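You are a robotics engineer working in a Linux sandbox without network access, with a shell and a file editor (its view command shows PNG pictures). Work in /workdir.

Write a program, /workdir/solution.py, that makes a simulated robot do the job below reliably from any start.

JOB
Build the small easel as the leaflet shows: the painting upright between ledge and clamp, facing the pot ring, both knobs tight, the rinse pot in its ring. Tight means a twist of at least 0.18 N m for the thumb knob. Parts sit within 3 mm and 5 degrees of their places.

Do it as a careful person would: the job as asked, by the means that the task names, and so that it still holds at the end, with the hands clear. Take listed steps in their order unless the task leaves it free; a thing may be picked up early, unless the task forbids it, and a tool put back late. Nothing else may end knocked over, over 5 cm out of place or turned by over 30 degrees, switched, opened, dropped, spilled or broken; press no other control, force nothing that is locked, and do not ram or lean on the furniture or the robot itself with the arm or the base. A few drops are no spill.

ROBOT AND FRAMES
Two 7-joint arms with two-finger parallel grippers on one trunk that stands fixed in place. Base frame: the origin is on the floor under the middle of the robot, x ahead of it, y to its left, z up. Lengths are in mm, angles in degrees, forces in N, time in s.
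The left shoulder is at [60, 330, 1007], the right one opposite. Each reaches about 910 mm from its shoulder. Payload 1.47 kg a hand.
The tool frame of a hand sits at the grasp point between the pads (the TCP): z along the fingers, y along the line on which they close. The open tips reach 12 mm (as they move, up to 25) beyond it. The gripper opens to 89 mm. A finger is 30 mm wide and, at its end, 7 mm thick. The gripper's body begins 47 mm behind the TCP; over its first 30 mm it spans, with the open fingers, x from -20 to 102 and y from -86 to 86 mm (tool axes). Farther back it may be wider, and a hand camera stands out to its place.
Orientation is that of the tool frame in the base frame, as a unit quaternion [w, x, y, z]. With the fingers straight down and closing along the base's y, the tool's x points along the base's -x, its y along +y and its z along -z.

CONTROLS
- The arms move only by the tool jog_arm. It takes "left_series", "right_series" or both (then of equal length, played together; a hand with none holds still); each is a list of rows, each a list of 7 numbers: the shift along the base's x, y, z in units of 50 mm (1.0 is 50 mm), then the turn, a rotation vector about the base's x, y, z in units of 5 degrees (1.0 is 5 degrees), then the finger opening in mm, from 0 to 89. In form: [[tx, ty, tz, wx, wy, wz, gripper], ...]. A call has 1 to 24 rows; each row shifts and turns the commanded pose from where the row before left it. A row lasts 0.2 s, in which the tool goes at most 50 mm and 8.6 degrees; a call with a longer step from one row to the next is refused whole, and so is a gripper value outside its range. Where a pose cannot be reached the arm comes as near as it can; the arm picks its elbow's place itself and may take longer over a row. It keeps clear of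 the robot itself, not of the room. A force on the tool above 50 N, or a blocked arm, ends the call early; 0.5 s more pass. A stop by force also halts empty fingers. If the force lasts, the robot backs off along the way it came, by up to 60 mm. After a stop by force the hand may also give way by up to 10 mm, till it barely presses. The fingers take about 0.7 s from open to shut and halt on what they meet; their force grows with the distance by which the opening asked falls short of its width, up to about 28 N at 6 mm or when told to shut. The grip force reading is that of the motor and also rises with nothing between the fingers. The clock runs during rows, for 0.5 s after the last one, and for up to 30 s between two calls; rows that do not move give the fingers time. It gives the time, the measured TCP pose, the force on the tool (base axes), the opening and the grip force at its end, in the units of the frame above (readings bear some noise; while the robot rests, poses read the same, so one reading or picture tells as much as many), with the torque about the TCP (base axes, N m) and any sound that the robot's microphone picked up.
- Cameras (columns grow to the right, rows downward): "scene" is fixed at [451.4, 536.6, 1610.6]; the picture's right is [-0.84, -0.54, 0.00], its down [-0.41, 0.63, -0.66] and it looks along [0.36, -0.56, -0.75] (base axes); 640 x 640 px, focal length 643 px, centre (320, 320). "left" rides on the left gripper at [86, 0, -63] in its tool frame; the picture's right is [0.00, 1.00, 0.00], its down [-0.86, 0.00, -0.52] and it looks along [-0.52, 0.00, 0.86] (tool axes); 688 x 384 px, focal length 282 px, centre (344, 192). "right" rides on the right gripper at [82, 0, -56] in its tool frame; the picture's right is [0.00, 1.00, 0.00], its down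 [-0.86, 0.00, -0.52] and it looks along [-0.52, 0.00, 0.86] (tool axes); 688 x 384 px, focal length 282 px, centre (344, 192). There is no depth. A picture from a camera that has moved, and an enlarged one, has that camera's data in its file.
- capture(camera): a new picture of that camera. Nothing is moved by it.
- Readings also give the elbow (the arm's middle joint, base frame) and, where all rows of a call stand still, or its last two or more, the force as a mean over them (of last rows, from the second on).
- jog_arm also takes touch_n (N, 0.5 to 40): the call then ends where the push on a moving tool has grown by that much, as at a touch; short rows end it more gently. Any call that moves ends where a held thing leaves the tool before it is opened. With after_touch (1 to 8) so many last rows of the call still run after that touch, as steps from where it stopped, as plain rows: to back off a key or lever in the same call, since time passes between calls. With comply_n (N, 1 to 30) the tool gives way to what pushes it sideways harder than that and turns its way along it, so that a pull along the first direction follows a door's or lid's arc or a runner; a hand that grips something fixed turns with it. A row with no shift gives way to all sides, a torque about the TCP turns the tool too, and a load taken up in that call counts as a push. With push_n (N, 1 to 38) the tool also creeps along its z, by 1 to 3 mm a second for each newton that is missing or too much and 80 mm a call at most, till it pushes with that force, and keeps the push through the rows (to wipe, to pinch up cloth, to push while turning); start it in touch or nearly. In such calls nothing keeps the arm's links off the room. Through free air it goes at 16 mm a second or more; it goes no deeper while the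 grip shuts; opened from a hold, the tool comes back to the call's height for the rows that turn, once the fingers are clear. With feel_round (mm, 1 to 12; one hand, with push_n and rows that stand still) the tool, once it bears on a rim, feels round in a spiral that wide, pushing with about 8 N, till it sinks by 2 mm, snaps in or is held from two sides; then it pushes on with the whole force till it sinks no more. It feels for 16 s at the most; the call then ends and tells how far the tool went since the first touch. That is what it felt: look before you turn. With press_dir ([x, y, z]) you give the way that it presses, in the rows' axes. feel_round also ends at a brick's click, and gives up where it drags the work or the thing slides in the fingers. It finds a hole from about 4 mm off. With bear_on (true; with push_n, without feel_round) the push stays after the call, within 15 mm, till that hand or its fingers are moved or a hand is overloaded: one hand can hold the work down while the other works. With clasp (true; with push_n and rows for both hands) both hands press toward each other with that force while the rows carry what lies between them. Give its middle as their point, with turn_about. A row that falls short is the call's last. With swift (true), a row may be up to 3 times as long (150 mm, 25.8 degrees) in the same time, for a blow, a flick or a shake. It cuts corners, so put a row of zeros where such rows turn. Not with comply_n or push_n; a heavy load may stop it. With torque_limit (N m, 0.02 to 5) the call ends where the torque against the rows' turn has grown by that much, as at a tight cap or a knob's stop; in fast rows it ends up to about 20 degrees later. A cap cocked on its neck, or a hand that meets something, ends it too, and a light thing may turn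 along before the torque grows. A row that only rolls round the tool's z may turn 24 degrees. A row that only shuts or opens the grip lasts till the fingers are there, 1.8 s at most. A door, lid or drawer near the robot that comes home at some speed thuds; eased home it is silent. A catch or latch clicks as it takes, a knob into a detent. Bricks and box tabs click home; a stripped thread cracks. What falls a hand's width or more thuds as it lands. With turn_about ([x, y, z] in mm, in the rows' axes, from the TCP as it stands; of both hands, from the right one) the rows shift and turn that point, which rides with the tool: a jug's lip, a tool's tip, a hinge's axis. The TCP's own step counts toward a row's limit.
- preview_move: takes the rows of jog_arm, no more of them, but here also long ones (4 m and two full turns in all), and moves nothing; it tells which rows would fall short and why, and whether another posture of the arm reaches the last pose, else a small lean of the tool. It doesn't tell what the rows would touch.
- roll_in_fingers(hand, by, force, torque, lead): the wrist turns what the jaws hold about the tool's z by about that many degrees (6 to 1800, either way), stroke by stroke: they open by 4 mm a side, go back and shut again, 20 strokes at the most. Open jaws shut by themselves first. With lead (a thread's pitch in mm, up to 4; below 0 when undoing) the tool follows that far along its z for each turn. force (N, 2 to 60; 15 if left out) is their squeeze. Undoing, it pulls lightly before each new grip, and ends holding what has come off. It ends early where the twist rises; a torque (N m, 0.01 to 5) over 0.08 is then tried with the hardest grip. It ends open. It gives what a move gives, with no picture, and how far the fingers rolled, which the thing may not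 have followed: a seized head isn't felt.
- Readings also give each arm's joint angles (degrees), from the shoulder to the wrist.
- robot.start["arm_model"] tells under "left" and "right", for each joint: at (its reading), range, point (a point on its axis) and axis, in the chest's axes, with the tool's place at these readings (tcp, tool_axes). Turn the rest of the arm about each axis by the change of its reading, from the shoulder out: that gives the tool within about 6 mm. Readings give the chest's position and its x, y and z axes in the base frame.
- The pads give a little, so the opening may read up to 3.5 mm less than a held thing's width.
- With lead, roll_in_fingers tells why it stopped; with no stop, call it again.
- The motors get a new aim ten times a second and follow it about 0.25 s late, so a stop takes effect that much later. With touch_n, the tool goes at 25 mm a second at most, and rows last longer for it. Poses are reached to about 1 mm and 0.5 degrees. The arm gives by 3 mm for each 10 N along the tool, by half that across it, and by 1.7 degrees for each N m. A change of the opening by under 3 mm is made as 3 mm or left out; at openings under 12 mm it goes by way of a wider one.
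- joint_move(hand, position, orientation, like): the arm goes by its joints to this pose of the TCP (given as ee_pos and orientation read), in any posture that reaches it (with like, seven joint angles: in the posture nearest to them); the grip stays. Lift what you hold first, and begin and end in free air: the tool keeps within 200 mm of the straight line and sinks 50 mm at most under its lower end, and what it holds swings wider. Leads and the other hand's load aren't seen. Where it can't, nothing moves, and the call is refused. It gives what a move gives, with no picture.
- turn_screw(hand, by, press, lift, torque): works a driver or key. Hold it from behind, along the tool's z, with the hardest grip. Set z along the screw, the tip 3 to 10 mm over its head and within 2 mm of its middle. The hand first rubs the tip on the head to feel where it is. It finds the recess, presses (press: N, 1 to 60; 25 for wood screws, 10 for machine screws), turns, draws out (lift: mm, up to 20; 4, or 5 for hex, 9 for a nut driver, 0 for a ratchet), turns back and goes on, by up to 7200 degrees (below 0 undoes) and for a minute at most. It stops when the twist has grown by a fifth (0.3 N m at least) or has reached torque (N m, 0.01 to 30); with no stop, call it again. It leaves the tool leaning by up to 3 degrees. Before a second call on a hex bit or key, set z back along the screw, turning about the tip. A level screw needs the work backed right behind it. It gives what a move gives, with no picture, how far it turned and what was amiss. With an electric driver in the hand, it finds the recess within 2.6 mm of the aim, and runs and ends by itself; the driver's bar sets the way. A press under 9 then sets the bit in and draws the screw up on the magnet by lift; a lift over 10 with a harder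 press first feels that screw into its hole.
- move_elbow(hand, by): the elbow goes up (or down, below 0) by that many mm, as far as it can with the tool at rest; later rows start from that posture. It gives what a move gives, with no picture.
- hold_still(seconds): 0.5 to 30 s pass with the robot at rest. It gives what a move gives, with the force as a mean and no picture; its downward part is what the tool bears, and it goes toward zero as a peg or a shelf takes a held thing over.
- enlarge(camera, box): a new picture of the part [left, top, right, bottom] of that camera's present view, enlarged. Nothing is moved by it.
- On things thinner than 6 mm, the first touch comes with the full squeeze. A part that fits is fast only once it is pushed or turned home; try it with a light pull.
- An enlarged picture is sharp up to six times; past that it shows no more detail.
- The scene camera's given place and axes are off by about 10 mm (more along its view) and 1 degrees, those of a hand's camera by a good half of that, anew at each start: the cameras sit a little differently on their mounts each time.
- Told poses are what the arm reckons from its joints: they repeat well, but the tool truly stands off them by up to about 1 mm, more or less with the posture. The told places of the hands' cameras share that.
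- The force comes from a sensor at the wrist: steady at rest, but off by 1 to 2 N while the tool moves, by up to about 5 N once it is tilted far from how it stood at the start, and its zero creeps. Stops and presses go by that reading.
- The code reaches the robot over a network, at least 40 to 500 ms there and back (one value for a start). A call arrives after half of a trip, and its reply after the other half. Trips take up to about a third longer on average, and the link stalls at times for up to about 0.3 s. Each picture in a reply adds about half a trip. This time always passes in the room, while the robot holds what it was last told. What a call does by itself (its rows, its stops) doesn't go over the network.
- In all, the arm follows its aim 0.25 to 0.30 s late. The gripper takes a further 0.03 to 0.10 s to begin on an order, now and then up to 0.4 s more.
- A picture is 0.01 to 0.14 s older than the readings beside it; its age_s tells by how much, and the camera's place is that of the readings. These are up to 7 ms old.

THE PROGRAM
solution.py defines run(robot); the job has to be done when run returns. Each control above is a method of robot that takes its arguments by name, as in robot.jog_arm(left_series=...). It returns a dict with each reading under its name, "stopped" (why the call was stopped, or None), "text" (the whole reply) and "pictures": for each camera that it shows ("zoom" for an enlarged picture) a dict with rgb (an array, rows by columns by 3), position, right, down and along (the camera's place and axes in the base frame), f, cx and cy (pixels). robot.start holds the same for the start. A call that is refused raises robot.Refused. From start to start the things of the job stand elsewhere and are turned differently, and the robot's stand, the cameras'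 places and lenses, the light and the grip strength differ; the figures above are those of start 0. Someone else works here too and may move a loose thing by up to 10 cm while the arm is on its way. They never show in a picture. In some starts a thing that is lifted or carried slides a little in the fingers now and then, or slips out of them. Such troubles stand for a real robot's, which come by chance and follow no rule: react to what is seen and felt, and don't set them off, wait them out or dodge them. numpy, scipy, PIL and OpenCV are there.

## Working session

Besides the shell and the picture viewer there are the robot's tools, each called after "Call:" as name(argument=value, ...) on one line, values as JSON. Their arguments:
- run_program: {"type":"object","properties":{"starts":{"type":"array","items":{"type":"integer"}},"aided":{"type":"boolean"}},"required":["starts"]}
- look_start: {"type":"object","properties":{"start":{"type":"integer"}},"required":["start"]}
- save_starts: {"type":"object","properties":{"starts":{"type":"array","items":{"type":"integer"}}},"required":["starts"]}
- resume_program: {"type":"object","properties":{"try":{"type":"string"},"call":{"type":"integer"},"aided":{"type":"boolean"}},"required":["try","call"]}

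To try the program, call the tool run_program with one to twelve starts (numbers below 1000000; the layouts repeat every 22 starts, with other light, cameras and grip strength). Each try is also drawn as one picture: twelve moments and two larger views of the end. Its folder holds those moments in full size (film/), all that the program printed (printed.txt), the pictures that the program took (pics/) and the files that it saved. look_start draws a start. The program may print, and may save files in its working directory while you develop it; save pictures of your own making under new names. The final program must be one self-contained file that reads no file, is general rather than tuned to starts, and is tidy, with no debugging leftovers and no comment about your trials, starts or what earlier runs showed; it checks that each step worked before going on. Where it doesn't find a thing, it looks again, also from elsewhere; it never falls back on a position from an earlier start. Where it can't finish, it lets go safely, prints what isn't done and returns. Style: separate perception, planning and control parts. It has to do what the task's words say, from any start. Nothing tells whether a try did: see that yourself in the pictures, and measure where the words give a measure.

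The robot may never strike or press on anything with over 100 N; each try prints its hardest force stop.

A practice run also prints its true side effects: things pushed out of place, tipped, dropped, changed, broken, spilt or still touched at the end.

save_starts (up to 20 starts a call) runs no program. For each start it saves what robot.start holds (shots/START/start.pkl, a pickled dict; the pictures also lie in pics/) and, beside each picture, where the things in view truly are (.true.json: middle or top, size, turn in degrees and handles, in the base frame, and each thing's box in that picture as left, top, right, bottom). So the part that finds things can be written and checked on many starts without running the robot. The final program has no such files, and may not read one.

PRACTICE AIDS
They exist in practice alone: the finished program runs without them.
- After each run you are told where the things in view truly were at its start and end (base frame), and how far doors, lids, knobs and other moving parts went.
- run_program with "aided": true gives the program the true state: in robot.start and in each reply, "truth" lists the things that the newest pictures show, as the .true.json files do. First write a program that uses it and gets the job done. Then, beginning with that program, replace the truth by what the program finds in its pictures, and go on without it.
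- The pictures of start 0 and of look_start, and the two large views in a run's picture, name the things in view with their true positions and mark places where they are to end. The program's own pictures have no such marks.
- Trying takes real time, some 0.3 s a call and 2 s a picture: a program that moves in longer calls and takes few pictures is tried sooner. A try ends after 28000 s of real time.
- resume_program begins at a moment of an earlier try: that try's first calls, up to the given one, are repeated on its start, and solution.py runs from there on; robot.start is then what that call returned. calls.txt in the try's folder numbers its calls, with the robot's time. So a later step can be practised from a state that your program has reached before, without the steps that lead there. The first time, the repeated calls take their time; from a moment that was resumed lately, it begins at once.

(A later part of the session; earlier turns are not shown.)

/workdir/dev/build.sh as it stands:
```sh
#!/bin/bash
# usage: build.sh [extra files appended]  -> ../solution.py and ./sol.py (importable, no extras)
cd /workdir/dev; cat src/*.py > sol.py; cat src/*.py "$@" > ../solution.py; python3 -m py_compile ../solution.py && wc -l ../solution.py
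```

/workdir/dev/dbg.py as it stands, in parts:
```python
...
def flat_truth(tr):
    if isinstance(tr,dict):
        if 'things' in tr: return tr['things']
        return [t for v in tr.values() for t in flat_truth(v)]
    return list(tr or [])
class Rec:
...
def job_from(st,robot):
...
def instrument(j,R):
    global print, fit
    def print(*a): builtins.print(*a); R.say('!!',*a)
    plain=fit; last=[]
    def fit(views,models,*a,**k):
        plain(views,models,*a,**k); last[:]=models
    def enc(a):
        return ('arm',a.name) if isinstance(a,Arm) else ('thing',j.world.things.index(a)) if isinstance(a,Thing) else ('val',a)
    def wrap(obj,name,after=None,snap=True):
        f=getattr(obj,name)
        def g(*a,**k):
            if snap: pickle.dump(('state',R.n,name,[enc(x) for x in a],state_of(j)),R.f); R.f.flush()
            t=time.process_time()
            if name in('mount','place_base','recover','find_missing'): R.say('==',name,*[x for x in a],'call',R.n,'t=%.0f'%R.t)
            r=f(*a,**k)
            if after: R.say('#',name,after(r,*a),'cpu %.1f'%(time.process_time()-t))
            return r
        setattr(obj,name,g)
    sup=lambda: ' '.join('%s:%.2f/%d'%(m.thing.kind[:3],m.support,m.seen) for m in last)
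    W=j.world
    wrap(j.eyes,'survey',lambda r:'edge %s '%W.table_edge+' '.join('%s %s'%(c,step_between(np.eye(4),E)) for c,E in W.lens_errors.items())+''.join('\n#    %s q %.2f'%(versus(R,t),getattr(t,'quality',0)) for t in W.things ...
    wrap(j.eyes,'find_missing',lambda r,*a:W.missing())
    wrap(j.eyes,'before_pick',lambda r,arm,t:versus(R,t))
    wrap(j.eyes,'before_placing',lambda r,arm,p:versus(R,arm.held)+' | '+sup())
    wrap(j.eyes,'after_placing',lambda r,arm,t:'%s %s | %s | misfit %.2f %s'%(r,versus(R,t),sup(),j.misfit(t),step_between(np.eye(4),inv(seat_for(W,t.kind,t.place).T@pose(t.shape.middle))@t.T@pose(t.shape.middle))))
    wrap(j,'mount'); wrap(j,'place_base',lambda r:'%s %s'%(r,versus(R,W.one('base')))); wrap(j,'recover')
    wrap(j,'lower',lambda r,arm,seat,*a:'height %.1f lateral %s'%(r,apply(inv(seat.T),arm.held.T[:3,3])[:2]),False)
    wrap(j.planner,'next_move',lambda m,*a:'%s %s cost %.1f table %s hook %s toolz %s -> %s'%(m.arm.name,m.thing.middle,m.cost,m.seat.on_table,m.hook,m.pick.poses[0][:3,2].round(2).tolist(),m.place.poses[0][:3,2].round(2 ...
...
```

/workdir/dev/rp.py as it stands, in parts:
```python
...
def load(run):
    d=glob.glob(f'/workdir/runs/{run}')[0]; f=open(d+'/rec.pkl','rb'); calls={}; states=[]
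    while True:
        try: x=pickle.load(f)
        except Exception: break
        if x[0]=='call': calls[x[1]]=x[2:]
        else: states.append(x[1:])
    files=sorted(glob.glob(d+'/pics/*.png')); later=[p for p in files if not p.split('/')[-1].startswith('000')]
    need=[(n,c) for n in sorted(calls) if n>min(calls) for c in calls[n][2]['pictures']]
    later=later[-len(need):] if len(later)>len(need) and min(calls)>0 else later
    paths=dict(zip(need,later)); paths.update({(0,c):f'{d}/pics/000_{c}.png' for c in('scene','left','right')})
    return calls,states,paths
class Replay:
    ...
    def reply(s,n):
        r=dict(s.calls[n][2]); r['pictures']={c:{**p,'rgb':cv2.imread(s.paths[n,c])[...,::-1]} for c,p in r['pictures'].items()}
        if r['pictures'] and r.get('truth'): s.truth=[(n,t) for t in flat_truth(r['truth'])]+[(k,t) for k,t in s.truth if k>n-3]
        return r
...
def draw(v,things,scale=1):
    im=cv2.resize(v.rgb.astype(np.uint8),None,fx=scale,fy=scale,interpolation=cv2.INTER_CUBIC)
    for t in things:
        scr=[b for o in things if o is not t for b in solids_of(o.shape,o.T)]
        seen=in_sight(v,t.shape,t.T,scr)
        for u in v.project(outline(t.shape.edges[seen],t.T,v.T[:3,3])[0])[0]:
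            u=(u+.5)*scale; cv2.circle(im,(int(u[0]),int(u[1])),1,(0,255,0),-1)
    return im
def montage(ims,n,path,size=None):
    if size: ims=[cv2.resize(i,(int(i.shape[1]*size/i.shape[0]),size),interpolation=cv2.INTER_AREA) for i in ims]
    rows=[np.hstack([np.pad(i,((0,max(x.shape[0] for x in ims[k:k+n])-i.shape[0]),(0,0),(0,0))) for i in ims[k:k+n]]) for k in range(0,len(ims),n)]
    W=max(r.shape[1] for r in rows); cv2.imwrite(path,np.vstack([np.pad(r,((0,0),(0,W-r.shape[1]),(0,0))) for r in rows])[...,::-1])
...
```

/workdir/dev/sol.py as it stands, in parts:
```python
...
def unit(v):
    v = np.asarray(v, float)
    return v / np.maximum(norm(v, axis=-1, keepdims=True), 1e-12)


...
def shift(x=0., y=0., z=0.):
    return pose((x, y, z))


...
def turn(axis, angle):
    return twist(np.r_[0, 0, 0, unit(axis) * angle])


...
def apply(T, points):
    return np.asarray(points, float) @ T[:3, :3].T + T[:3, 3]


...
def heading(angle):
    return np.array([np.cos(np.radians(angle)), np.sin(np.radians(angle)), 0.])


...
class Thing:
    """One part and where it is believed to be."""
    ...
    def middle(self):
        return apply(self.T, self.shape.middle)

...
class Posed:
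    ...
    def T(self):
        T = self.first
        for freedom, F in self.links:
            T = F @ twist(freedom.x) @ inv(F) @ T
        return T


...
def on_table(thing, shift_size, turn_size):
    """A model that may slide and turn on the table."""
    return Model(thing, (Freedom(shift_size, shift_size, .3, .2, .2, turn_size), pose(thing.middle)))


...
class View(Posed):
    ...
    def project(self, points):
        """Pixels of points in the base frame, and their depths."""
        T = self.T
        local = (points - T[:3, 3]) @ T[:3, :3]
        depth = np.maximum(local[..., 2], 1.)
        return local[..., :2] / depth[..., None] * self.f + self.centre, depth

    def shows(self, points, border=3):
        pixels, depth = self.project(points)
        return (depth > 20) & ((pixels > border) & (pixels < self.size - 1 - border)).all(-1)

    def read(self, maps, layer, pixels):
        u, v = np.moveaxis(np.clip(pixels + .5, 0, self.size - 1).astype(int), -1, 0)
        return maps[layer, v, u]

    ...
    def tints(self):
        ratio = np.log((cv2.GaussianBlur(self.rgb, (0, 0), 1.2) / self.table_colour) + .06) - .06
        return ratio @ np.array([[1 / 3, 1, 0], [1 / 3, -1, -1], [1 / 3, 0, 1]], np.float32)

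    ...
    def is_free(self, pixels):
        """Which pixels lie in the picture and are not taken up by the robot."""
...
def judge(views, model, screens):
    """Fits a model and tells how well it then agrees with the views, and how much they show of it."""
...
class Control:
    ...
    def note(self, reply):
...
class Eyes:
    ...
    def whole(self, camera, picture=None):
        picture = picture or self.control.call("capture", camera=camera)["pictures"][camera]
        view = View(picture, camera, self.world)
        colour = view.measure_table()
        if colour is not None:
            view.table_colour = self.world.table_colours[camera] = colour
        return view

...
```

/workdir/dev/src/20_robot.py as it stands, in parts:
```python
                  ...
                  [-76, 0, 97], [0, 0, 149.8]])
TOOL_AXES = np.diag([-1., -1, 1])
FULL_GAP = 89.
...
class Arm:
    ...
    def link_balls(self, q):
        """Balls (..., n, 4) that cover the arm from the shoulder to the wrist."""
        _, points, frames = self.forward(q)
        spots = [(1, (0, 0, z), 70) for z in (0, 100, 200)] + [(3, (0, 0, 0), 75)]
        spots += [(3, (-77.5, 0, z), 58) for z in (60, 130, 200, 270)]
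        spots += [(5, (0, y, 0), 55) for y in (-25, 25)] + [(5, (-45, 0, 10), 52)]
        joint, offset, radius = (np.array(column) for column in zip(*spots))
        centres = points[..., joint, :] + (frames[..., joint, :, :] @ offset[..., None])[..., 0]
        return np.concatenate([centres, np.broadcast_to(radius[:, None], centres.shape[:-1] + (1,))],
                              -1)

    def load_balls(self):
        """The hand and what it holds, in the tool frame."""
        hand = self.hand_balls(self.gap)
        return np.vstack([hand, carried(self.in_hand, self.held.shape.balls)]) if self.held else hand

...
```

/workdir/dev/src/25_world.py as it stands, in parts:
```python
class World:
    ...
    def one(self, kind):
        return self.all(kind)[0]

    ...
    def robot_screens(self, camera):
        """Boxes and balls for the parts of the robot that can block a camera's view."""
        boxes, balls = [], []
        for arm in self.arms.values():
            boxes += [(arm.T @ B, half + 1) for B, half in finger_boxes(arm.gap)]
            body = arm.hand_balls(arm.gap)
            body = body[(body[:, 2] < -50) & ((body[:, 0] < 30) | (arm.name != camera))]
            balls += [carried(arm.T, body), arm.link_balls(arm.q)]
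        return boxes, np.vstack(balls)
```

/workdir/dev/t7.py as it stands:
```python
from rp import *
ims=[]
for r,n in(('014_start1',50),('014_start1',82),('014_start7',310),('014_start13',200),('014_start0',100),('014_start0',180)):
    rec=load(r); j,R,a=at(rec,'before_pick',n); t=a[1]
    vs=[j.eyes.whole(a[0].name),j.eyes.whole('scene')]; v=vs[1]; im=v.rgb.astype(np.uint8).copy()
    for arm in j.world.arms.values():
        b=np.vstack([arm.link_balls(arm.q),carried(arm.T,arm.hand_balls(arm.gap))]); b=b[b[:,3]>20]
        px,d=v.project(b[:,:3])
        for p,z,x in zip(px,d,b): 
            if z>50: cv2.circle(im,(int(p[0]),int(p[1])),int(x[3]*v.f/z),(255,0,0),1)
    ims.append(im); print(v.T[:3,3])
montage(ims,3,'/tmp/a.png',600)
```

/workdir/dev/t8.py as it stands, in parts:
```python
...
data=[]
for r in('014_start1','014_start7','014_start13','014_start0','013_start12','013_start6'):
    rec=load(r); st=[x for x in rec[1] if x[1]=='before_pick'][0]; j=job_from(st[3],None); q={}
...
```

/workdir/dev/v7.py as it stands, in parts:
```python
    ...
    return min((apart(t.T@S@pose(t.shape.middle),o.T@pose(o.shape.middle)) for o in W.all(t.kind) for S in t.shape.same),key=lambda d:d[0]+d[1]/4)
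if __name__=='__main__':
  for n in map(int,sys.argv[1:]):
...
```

View /tmp/a.png

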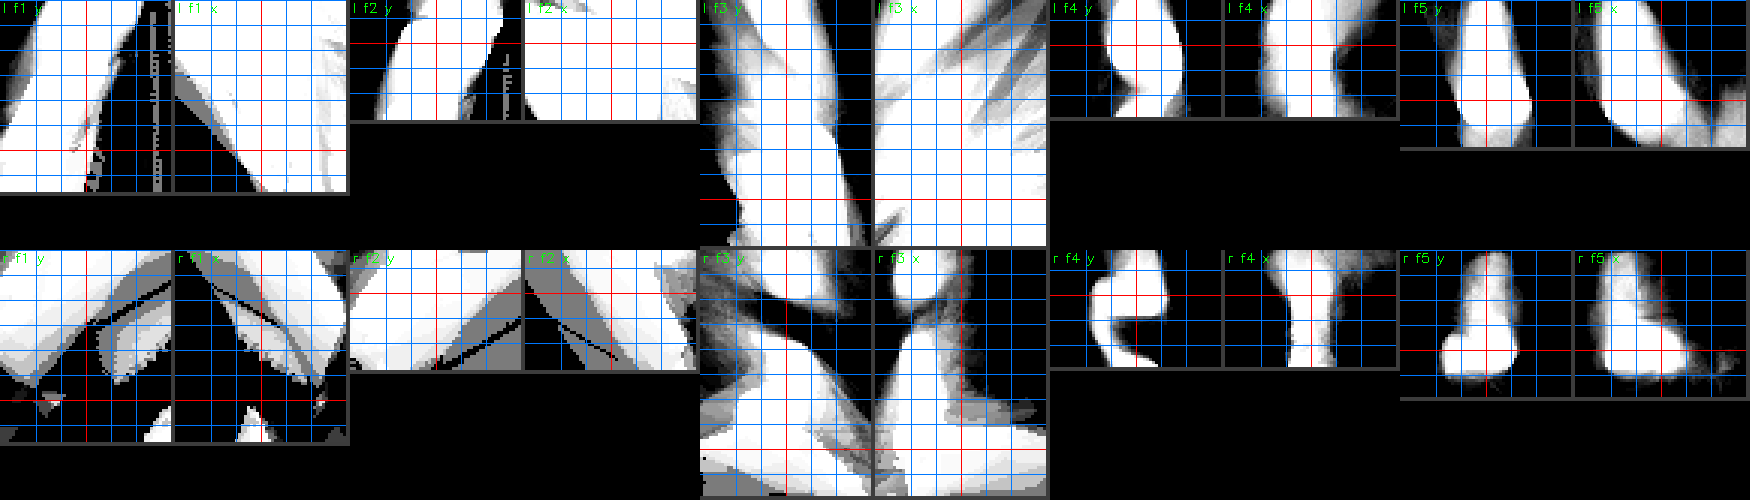

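```bash
cd /workdir/dev; export OMP_NUM_THREADS=1 OPENBLAS_NUM_THREADS=1; python3 - <<'E'
s=open('src/20_robot.py').read()
a=s.index("        spots = [(1, (0, 0, z), 70)"); b=s.index("    def load_balls")
s=s[:a]+'''        joint, offset = LINK_BALLS[:, 0].astype(int), LINK_BALLS[:, 1:4] * [1, -self.sense, 1]
        centres = points[..., joint, :] + (frames[..., joint, :, :] @ offset[..., None])[..., 0]
        radii = np.broadcast_to(LINK_BALLS[:, 4:], centres.shape[:-1] + (1,))
        return np.concatenate([centres, radii], -1)

'''+s[b:]
s=s.replace("TOOL_AXES =","""LINK_BALLS = np.array([     # joint, place in its frame, radius; the links bow to one side
    [1, 0, 0, 0, 70], [1, 0, 30, 100, 70], [1, 0, 0, 200, 65], [3, 0, 0, 0, 66], [3, 0, 75, 0, 54],
    [3, -25, 85, 55, 42], [3, -55, 65, 115, 42], [3, -77, 10, 155, 54], [4, 0, 0, -135, 54],
    [4, 0, 50, -90, 38], [4, 0, 70, -45, 34], [4, 0, 55, 0, 50], [5, 0, -15, 0, 54],
    [5, -60, 0, 0, 52]])
TOOL_AXES =""")
open('src/20_robot.py','w').write(s)
E
./build.sh dbg.py; sed -i 's/b=b\[b\[:,3\]>20\]/b=b[b[:,3]>33]; print(arm.name,arm.sense)/; s/(.014_start1.,82)/("014_start7",200)/; s/(.014_start0.,100)/("014_start13",120)/' t7.py; python3 t7.py | head -3
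```

```text
2238 ../solution.py
left -1.0
right 1.0
[ 128.5  480.5 1703.4]
```

View /tmp/a.png

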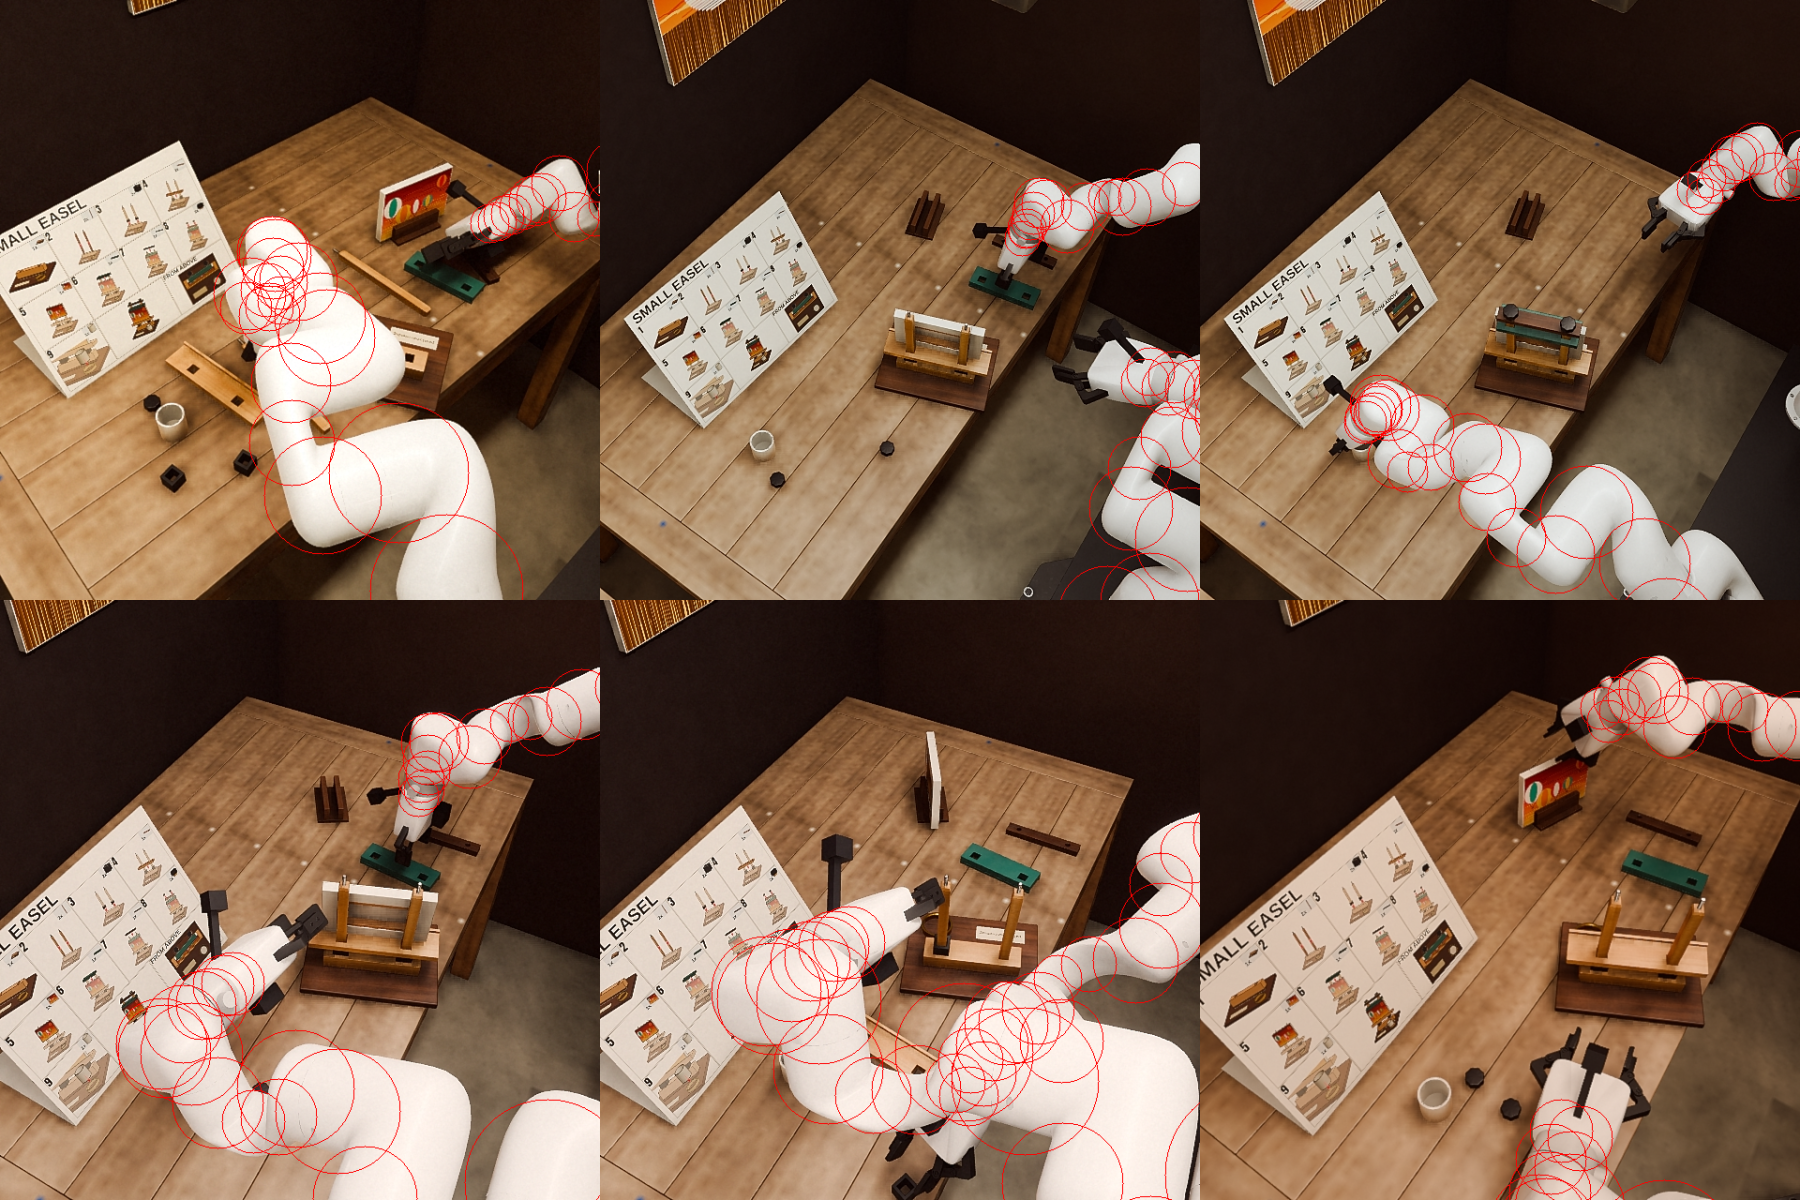

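```bash
cd /workdir/dev; export OMP_NUM_THREADS=1 OPENBLAS_NUM_THREADS=1; python3 - <<'E'
s=open('src/20_robot.py').read()
a=s.index("    [1, 0, 0, 0, 70]"); b=s.index("TOOL_AXES =")
s=s[:a]+'''    [1, 0, 0, 0, 70], [1, 0, 30, 100, 70], [1, 0, 0, 215, 68], [3, 0, -15, 0, 66], [3, 0, 75, 0, 54],
    [3, -25, 85, 55, 42], [3, -55, 65, 115, 42], [3, -77, -5, 105, 52], [3, -77, 10, 160, 52],
    [4, 0, 0, -135, 52], [4, 0, 50, -90, 38], [4, 0, 70, -45, 34], [4, 0, 50, 0, 50],
    [5, 0, -22, 0, 54], [5, -60, 0, 0, 52]])
'''+s[b:]
open('src/20_robot.py','w').write(s)
s=open('src/25_world.py').read()
s=s.replace("arm.link_balls(arm.q)]","arm.link_balls(arm.q) + [0, 0, 0, 12]]")
open('src/25_world.py','w').write(s)
E
./build.sh dbg.py; cat > t9.py <<'E'
from rp import *
ims=[]; rows=[]
def views_in(rec,j,lo,hi):
    R=Replay(rec,0); q={}
    for n in sorted(rec[0]):
        name,k,d=rec[0][n]; 
        for a in j.world.arms.values(): a.held=None
        j.control.note(d)
        if name=='capture' and lo<=n<=hi:
            r=R.reply(n); yield n,j.eyes.whole(k['camera'],r['pictures'][k['camera']]),flat_truth(r.get('truth'))
if __name__=='__main__':
  for r in('014_start1','014_start7','014_start13','014_start0','013_start12','013_start6'):
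    rec=load(r); st=[x for x in rec[1] if x[1]=='before_pick'][0]; j=job_from(st[3],None); pot=j.world.one('pot'); c=0
    for n,v,tr in views_in(rec,j,0,330):
        if n>30 and n<305: continue
        P=pot.middle[None]+Z*25
        if not v.shows(P,25)[0] or not v.is_free(v.project(P)[0])[0]: continue
        t=v.tints()[None]; ring=lambda r,z: np.median(v.read(t,0,v.project(apply(pot.T,[r*heading(a)+Z*z for a in range(0,360,30)]))[0]),0)
        px,d=v.project(P); e=unit(v.T[:3,3]-P[0])
        m=on_table(pot,3,3); f=judge([v],m,[])
        rows.append(np.r_[ring(22,50),ring(12,50)]); print(r,n,v.camera,'d %.0f el %.2f'%(d[0],e[2]),*[np.round(x,2).tolist() for x in (ring(22,50).astype(float),ring(12,50).astype(float))],'sup %.2f'%m.support)
        h=int(45*v.f/d[0]); u=px[0].astype(int); im=np.pad(v.rgb.astype(np.uint8),((h,h),(h,h),(0,0)))[u[1]:u[1]+2*h,u[0]:u[0]+2*h]; ims.append(cv2.resize(im,(160,160),interpolation=cv2.INTER_CUBIC))
  rows=np.array(rows); print(rows.mean(0).round(2).tolist(),rows.std(0).round(2).tolist())
  montage(ims,12,'/tmp/a.png')
E
python3 t9.py | tail -70
```

```text
2238 ../solution.py
014_start1 3 scene d 1079 el 0.82 [0.47, -0.25, 0.4] [-0.07, -0.15, 0.2] sup 0.98
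014_start1 16 left d 310 el 0.81 [0.27, -0.14, 0.24] [-0.32, -0.04, 0.02] sup 0.94
014_start1 30 left d 341 el 0.78 [0.44, -0.23, 0.38] [-0.18, -0.12, 0.15] sup 0.96
014_start7 3 scene d 1641 el 0.89 [0.29, -0.17, 0.22] [-0.08, -0.13, 0.13] sup 0.98
014_start7 13 left d 377 el 0.68 [0.24, -0.14, 0.19] [-0.45, -0.04, 0.05] sup 0.96
014_start7 29 scene d 1641 el 0.89 [0.26, -0.14, 0.21] [-0.11, -0.1, 0.12] sup 0.99
014_start7 308 left d 142 el 0.93 [-0.05, -0.08, 0.11] [-1.45, 0.2, -0.18] sup 0.79
014_start7 320 left d 322 el 0.86 [0.41, -0.21, 0.31] [-0.07, -0.14, 0.16] sup 0.96
014_start7 324 left d 323 el 0.93 [0.27, -0.2, 0.28] [-0.47, -0.06, 0.07] sup 0.94
014_start7 330 left d 142 el 0.94 [-0.14, -0.03, 0.06] [-1.6, 0.25, -0.16] sup 0.79
014_start13 3 scene d 1059 el 0.86 [0.29, -0.15, 0.18] [-0.09, -0.11, 0.11] sup 0.98
014_start13 15 left d 320 el 0.77 [0.14, -0.1, 0.1] [-0.38, -0.03, 0.01] sup 0.97
014_start13 29 left d 363 el 0.74 [0.39, -0.17, 0.22] [-0.17, -0.11, 0.12] sup 0.99
014_start13 310 left d 160 el 0.96 [-0.28, -0.0, 0.03] [-1.55, 0.26, -0.16] sup 0.84
014_start13 317 left d 230 el 0.84 [0.47, -0.2, 0.22] [-0.02, -0.13, 0.12] sup 0.96
014_start13 320 scene d 1059 el 0.86 [0.35, -0.18, 0.22] [-0.04, -0.13, 0.14] sup 0.99
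014_start13 323 left d 159 el 0.96 [-0.32, 0.02, -0.02] [-1.62, 0.31, -0.16] sup 0.80
014_start13 326 left d 465 el 0.71 [0.12, -0.09, 0.11] [-0.42, -0.04, 0.02] sup 0.99
014_start13 330 left d 517 el 0.59 [0.21, -0.12, 0.14] [-0.44, -0.06, 0.06] sup 0.93
014_start0 3 scene d 852 el 0.91 [0.43, -0.21, 0.29] [0.04, -0.15, 0.17] sup 0.95
014_start0 13 left d 367 el 0.72 [0.21, -0.13, 0.17] [-0.49, -0.02, 0.03] sup 0.97
014_start0 21 right d 382 el 0.53 [0.31, -0.18, 0.24] [-0.62, -0.04, 0.04] sup 0.90
014_start0 313 left d 164 el 0.54 [0.14, -0.12, 0.17] [-1.31, 0.1, -0.06] sup 0.90
014_start0 314 scene d 852 el 0.91 [0.35, -0.23, 0.31] [-0.23, -0.15, 0.18] sup 0.93
014_start0 321 left d 414 el 0.69 [0.39, -0.19, 0.26] [-0.71, -0.06, 0.09] sup 0.94
014_start0 325 left d 419 el 0.68 [0.35, -0.19, 0.24] [-0.73, -0.06, 0.09] sup 0.96
013_start12 3 scene d 1227 el 0.59 [0.29, -0.16, 0.24] [-0.45, -0.07, 0.09] sup 0.77
013_start12 13 left d 370 el 0.68 [0.24, -0.2, 0.22] [-0.44, -0.03, 0.05] sup 0.97
013_start6 3 scene d 788 el 0.93 [0.26, -0.14, 0.18] [-0.06, -0.09, 0.1] sup 0.97
013_start6 5 right d 619 el 0.37 [0.16, -0.1, 0.14] [-0.28, -0.07, 0.07] sup 0.58
013_start6 13 left d 357 el 0.73 [0.19, -0.1, 0.13] [-0.42, -0.03, 0.0] sup 0.91
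013_start6 28 right d 410 el 0.18 [0.08, -0.11, 0.13] [-0.11, -0.1, 0.12] sup 0.83
013_start6 29 scene d 788 el 0.93 [0.23, -0.13, 0.16] [-0.1, -0.08, 0.09] sup 0.96
[0.23000000417232513, -0.14000000059604645, 0.20000000298023224, -0.4699999988079071, -0.03999999910593033, 0.05999999865889549] [0.1899999976158142, 0.05999999865889549, 0.09000000357627869, 0.47999998927116394, 0.11999999731779099, 0.10000000149011612]
```

View /tmp/a.png

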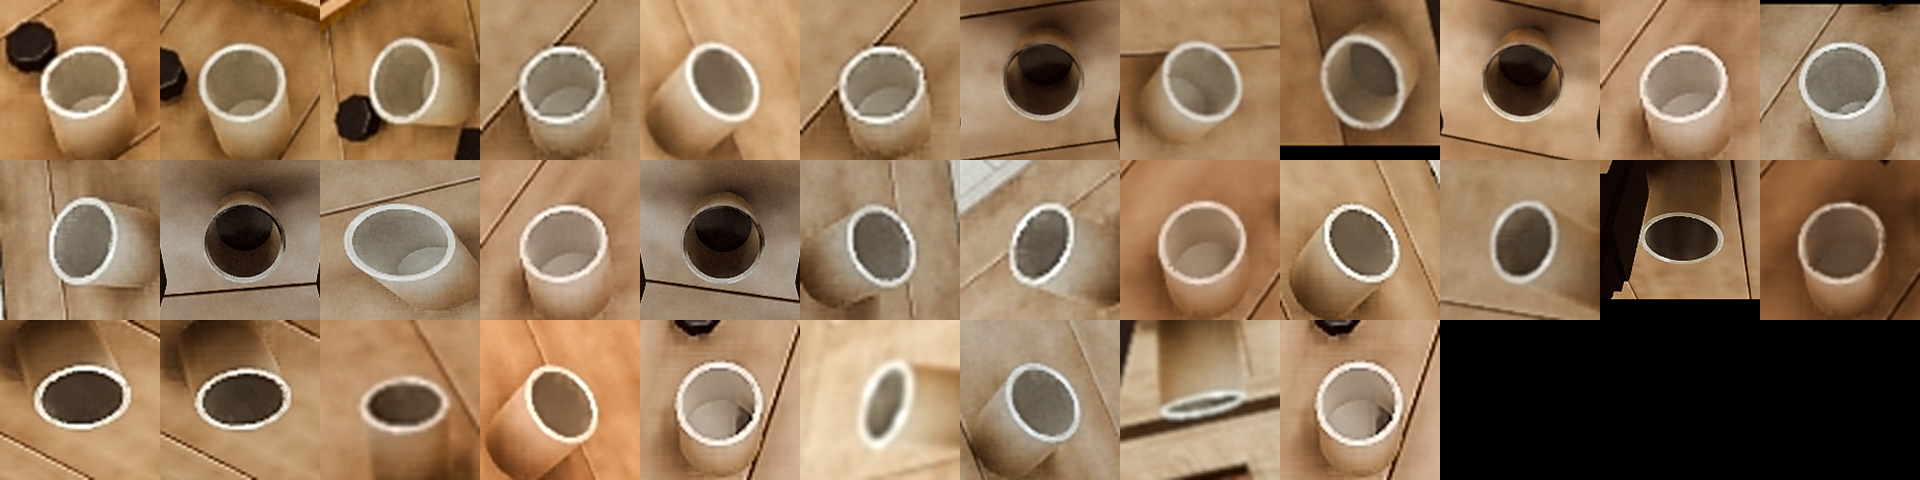

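```bash
cd /workdir/dev; export OMP_NUM_THREADS=1 OPENBLAS_NUM_THREADS=1; cat > t10.py <<'E'
from t9 import *
rec=load('014_start0'); j,R,a=at(rec,'before_pick',352); ims=[]
k=Thing('knob',shift(526,366,758)@turn(X,180)); k2=Thing('knob',shift(716,224,740))
for n,v,tr in views_in(rec,j,286,354):
  for t in (k,k2):
    if t is k2 and n>314: continue
    P=t.middle[None]
    if not v.shows(P,25)[0] or not v.is_free(v.project(P)[0])[0]: continue
    m=on_table(t,3,3); f=judge([v],m,[]); T=m.T
    tt=v.tints()[None]; ring=lambda r,z: np.median(v.read(tt,0,v.project(apply(T,[r*heading(a)+Z*z for a in range(0,360,30)]))[0]),0).astype(float).round(2).tolist()
    px,d=v.project(P); print(n,v.camera,t is k,ring(6.5,0 if t is k else 18),'%.2f'%m.support)
    h=int(30*v.f/d[0]); u=px[0].astype(int); s=400//(2*h)+1; im=np.pad(draw(v,[Thing('knob',T)],s),((h*s,h*s),(h*s,h*s),(0,0)))[s*u[1]:s*(u[1]+2*h),s*u[0]:s*(u[0]+2*h)]; ims.append(cv2.resize(im,(300,300),interpolation=cv2.INTER_AREA))
for n,c in((322,'zoom'),(362,'zoom'),(337,'zoom')): ims.append((255*(cv2.imread(rec[2][n,c])[...,::-1]/255)**.5).astype(np.uint8))
montage(ims[:-3],6,'/tmp/a.png'); montage(ims[-3:],3,'/tmp/b.png')
E
python3 t10.py
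```

```text
288 left True [0.37, -0.08, -0.02] 0.87
288 left False [-0.7, -0.06, 0.18] 0.87
292 left True [0.3, -0.15, 0.1] 0.87
292 left False [-1.36, 0.09, 0.09] 0.96
294 right False [-1.83, 1.57, -0.5] 0.09
296 left False [-0.88, -0.05, 0.23] 0.83
301 left False [-1.02, -0.02, 0.23] 0.98
313 left True [-1.07, 0.19, -1.34] 0.82
313 left False [-1.07, 0.0, 0.16] 0.83
336 left True [0.43, -0.19, 0.2] 0.88
340 left True [0.23, -0.09, 0.03] 0.83
345 left True [-0.35, 0.02, -1.26] 0.90
347 right True [0.38, -0.12, 0.05] 0.79
353 left True [0.39, -0.16, 0.14] 0.79
```

View /tmp/a.png

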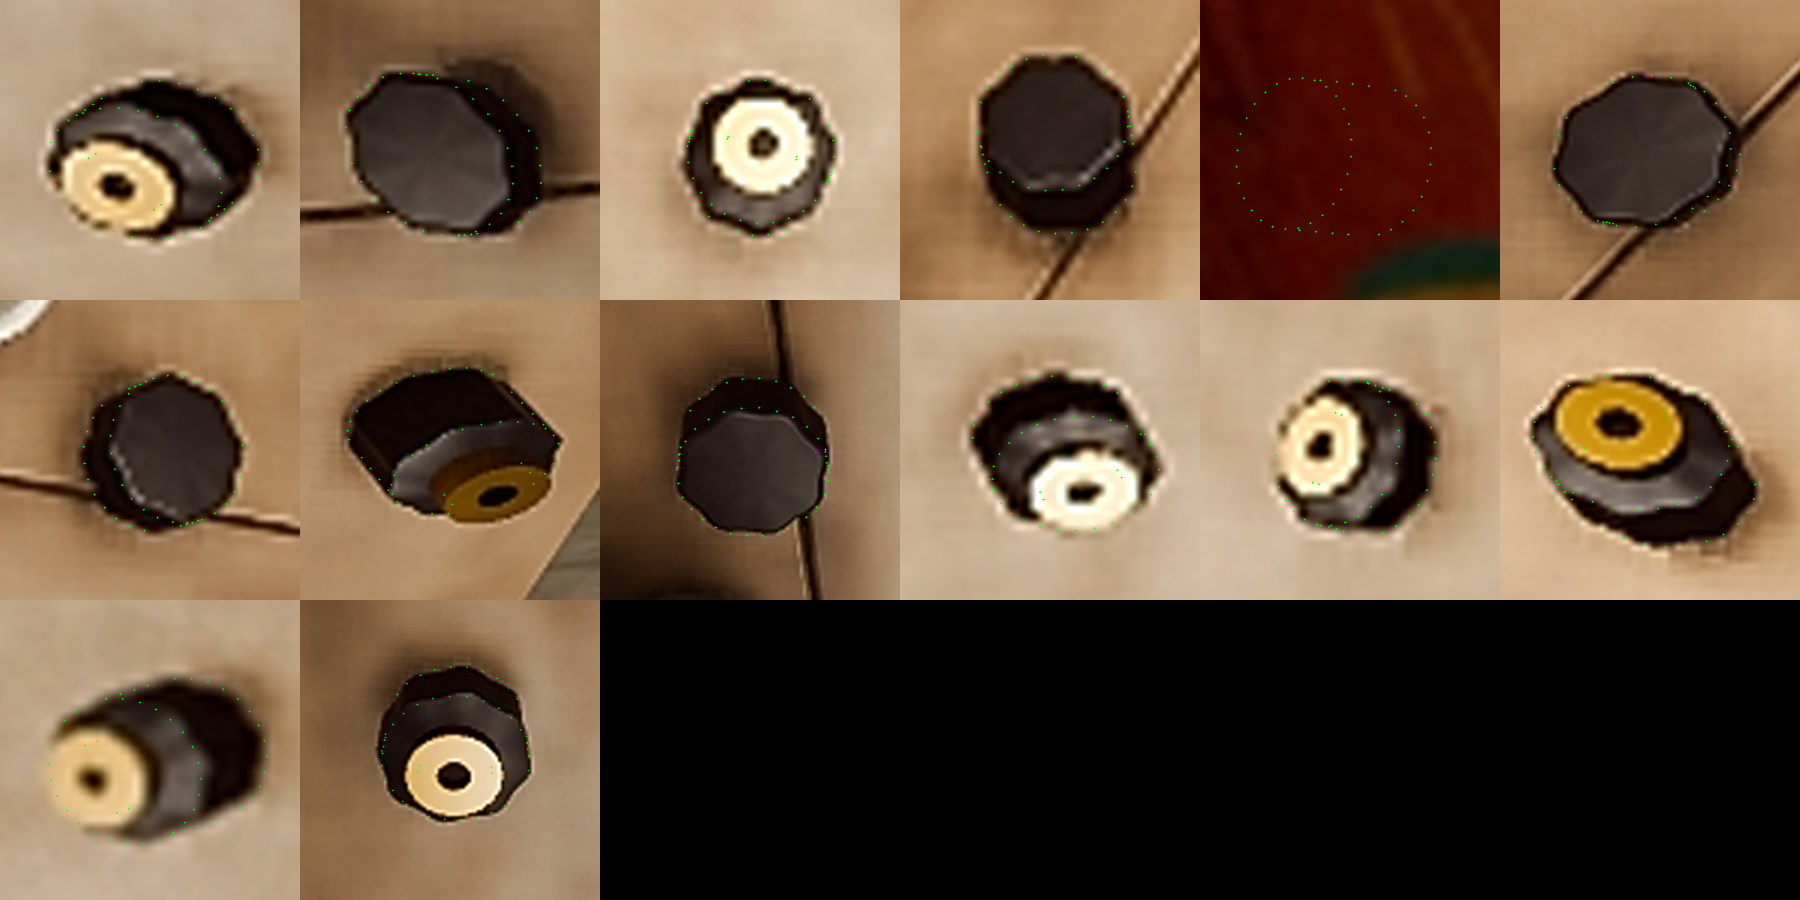

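View /tmp/b.png

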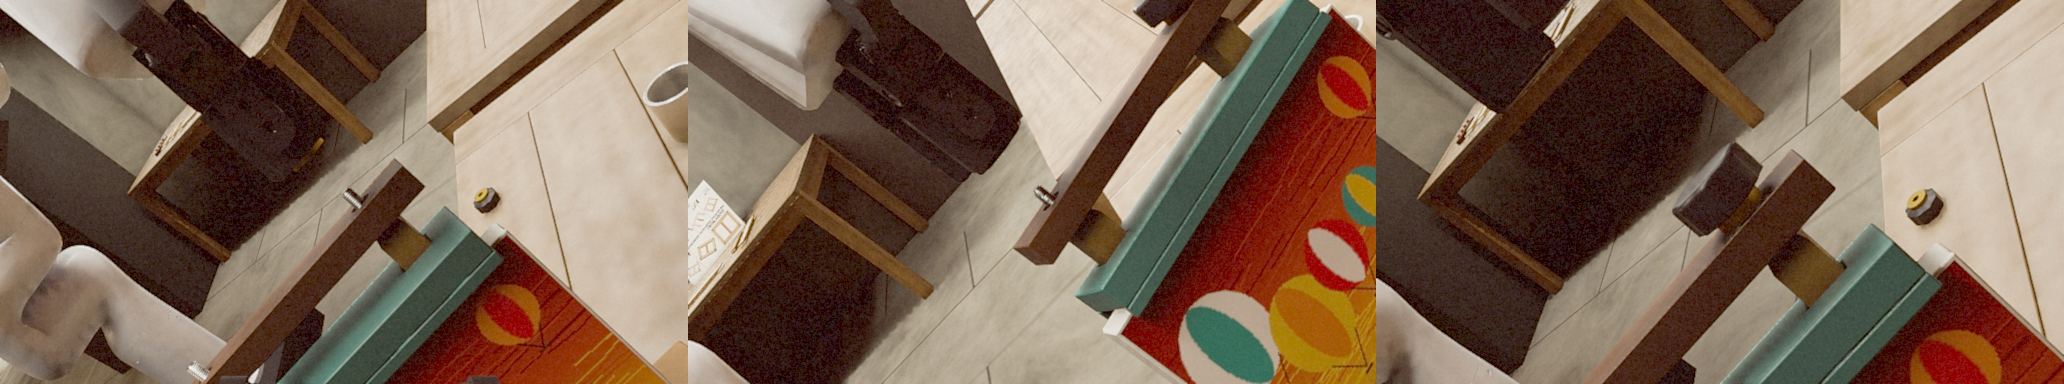

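```bash
cd /workdir/runs/014_start7; ls . film; python3 -c "
from PIL import Image; print(Image.open('film.png').size)"; tail -5 printed.txt | cut -c1-300
```

```text
.:
calls.txt
film
film.png
log.txt
pics
printed.txt
rec.pkl
solution.py

film:
00_0s.png
01_75s.png
02_121s.png
03_196s.png
04_289s.png
05_432s.png
06_671s.png
07_869s.png
08_929s.png
09_1013s.png
10_1084s.png
11_1138s.png
(1280, 1000)
Trouble: the pot is not where it was
Trouble: the pot is not where it was
Trouble: the pot is not where it was
Trouble: the pot is not where it was
Not done: pot
```

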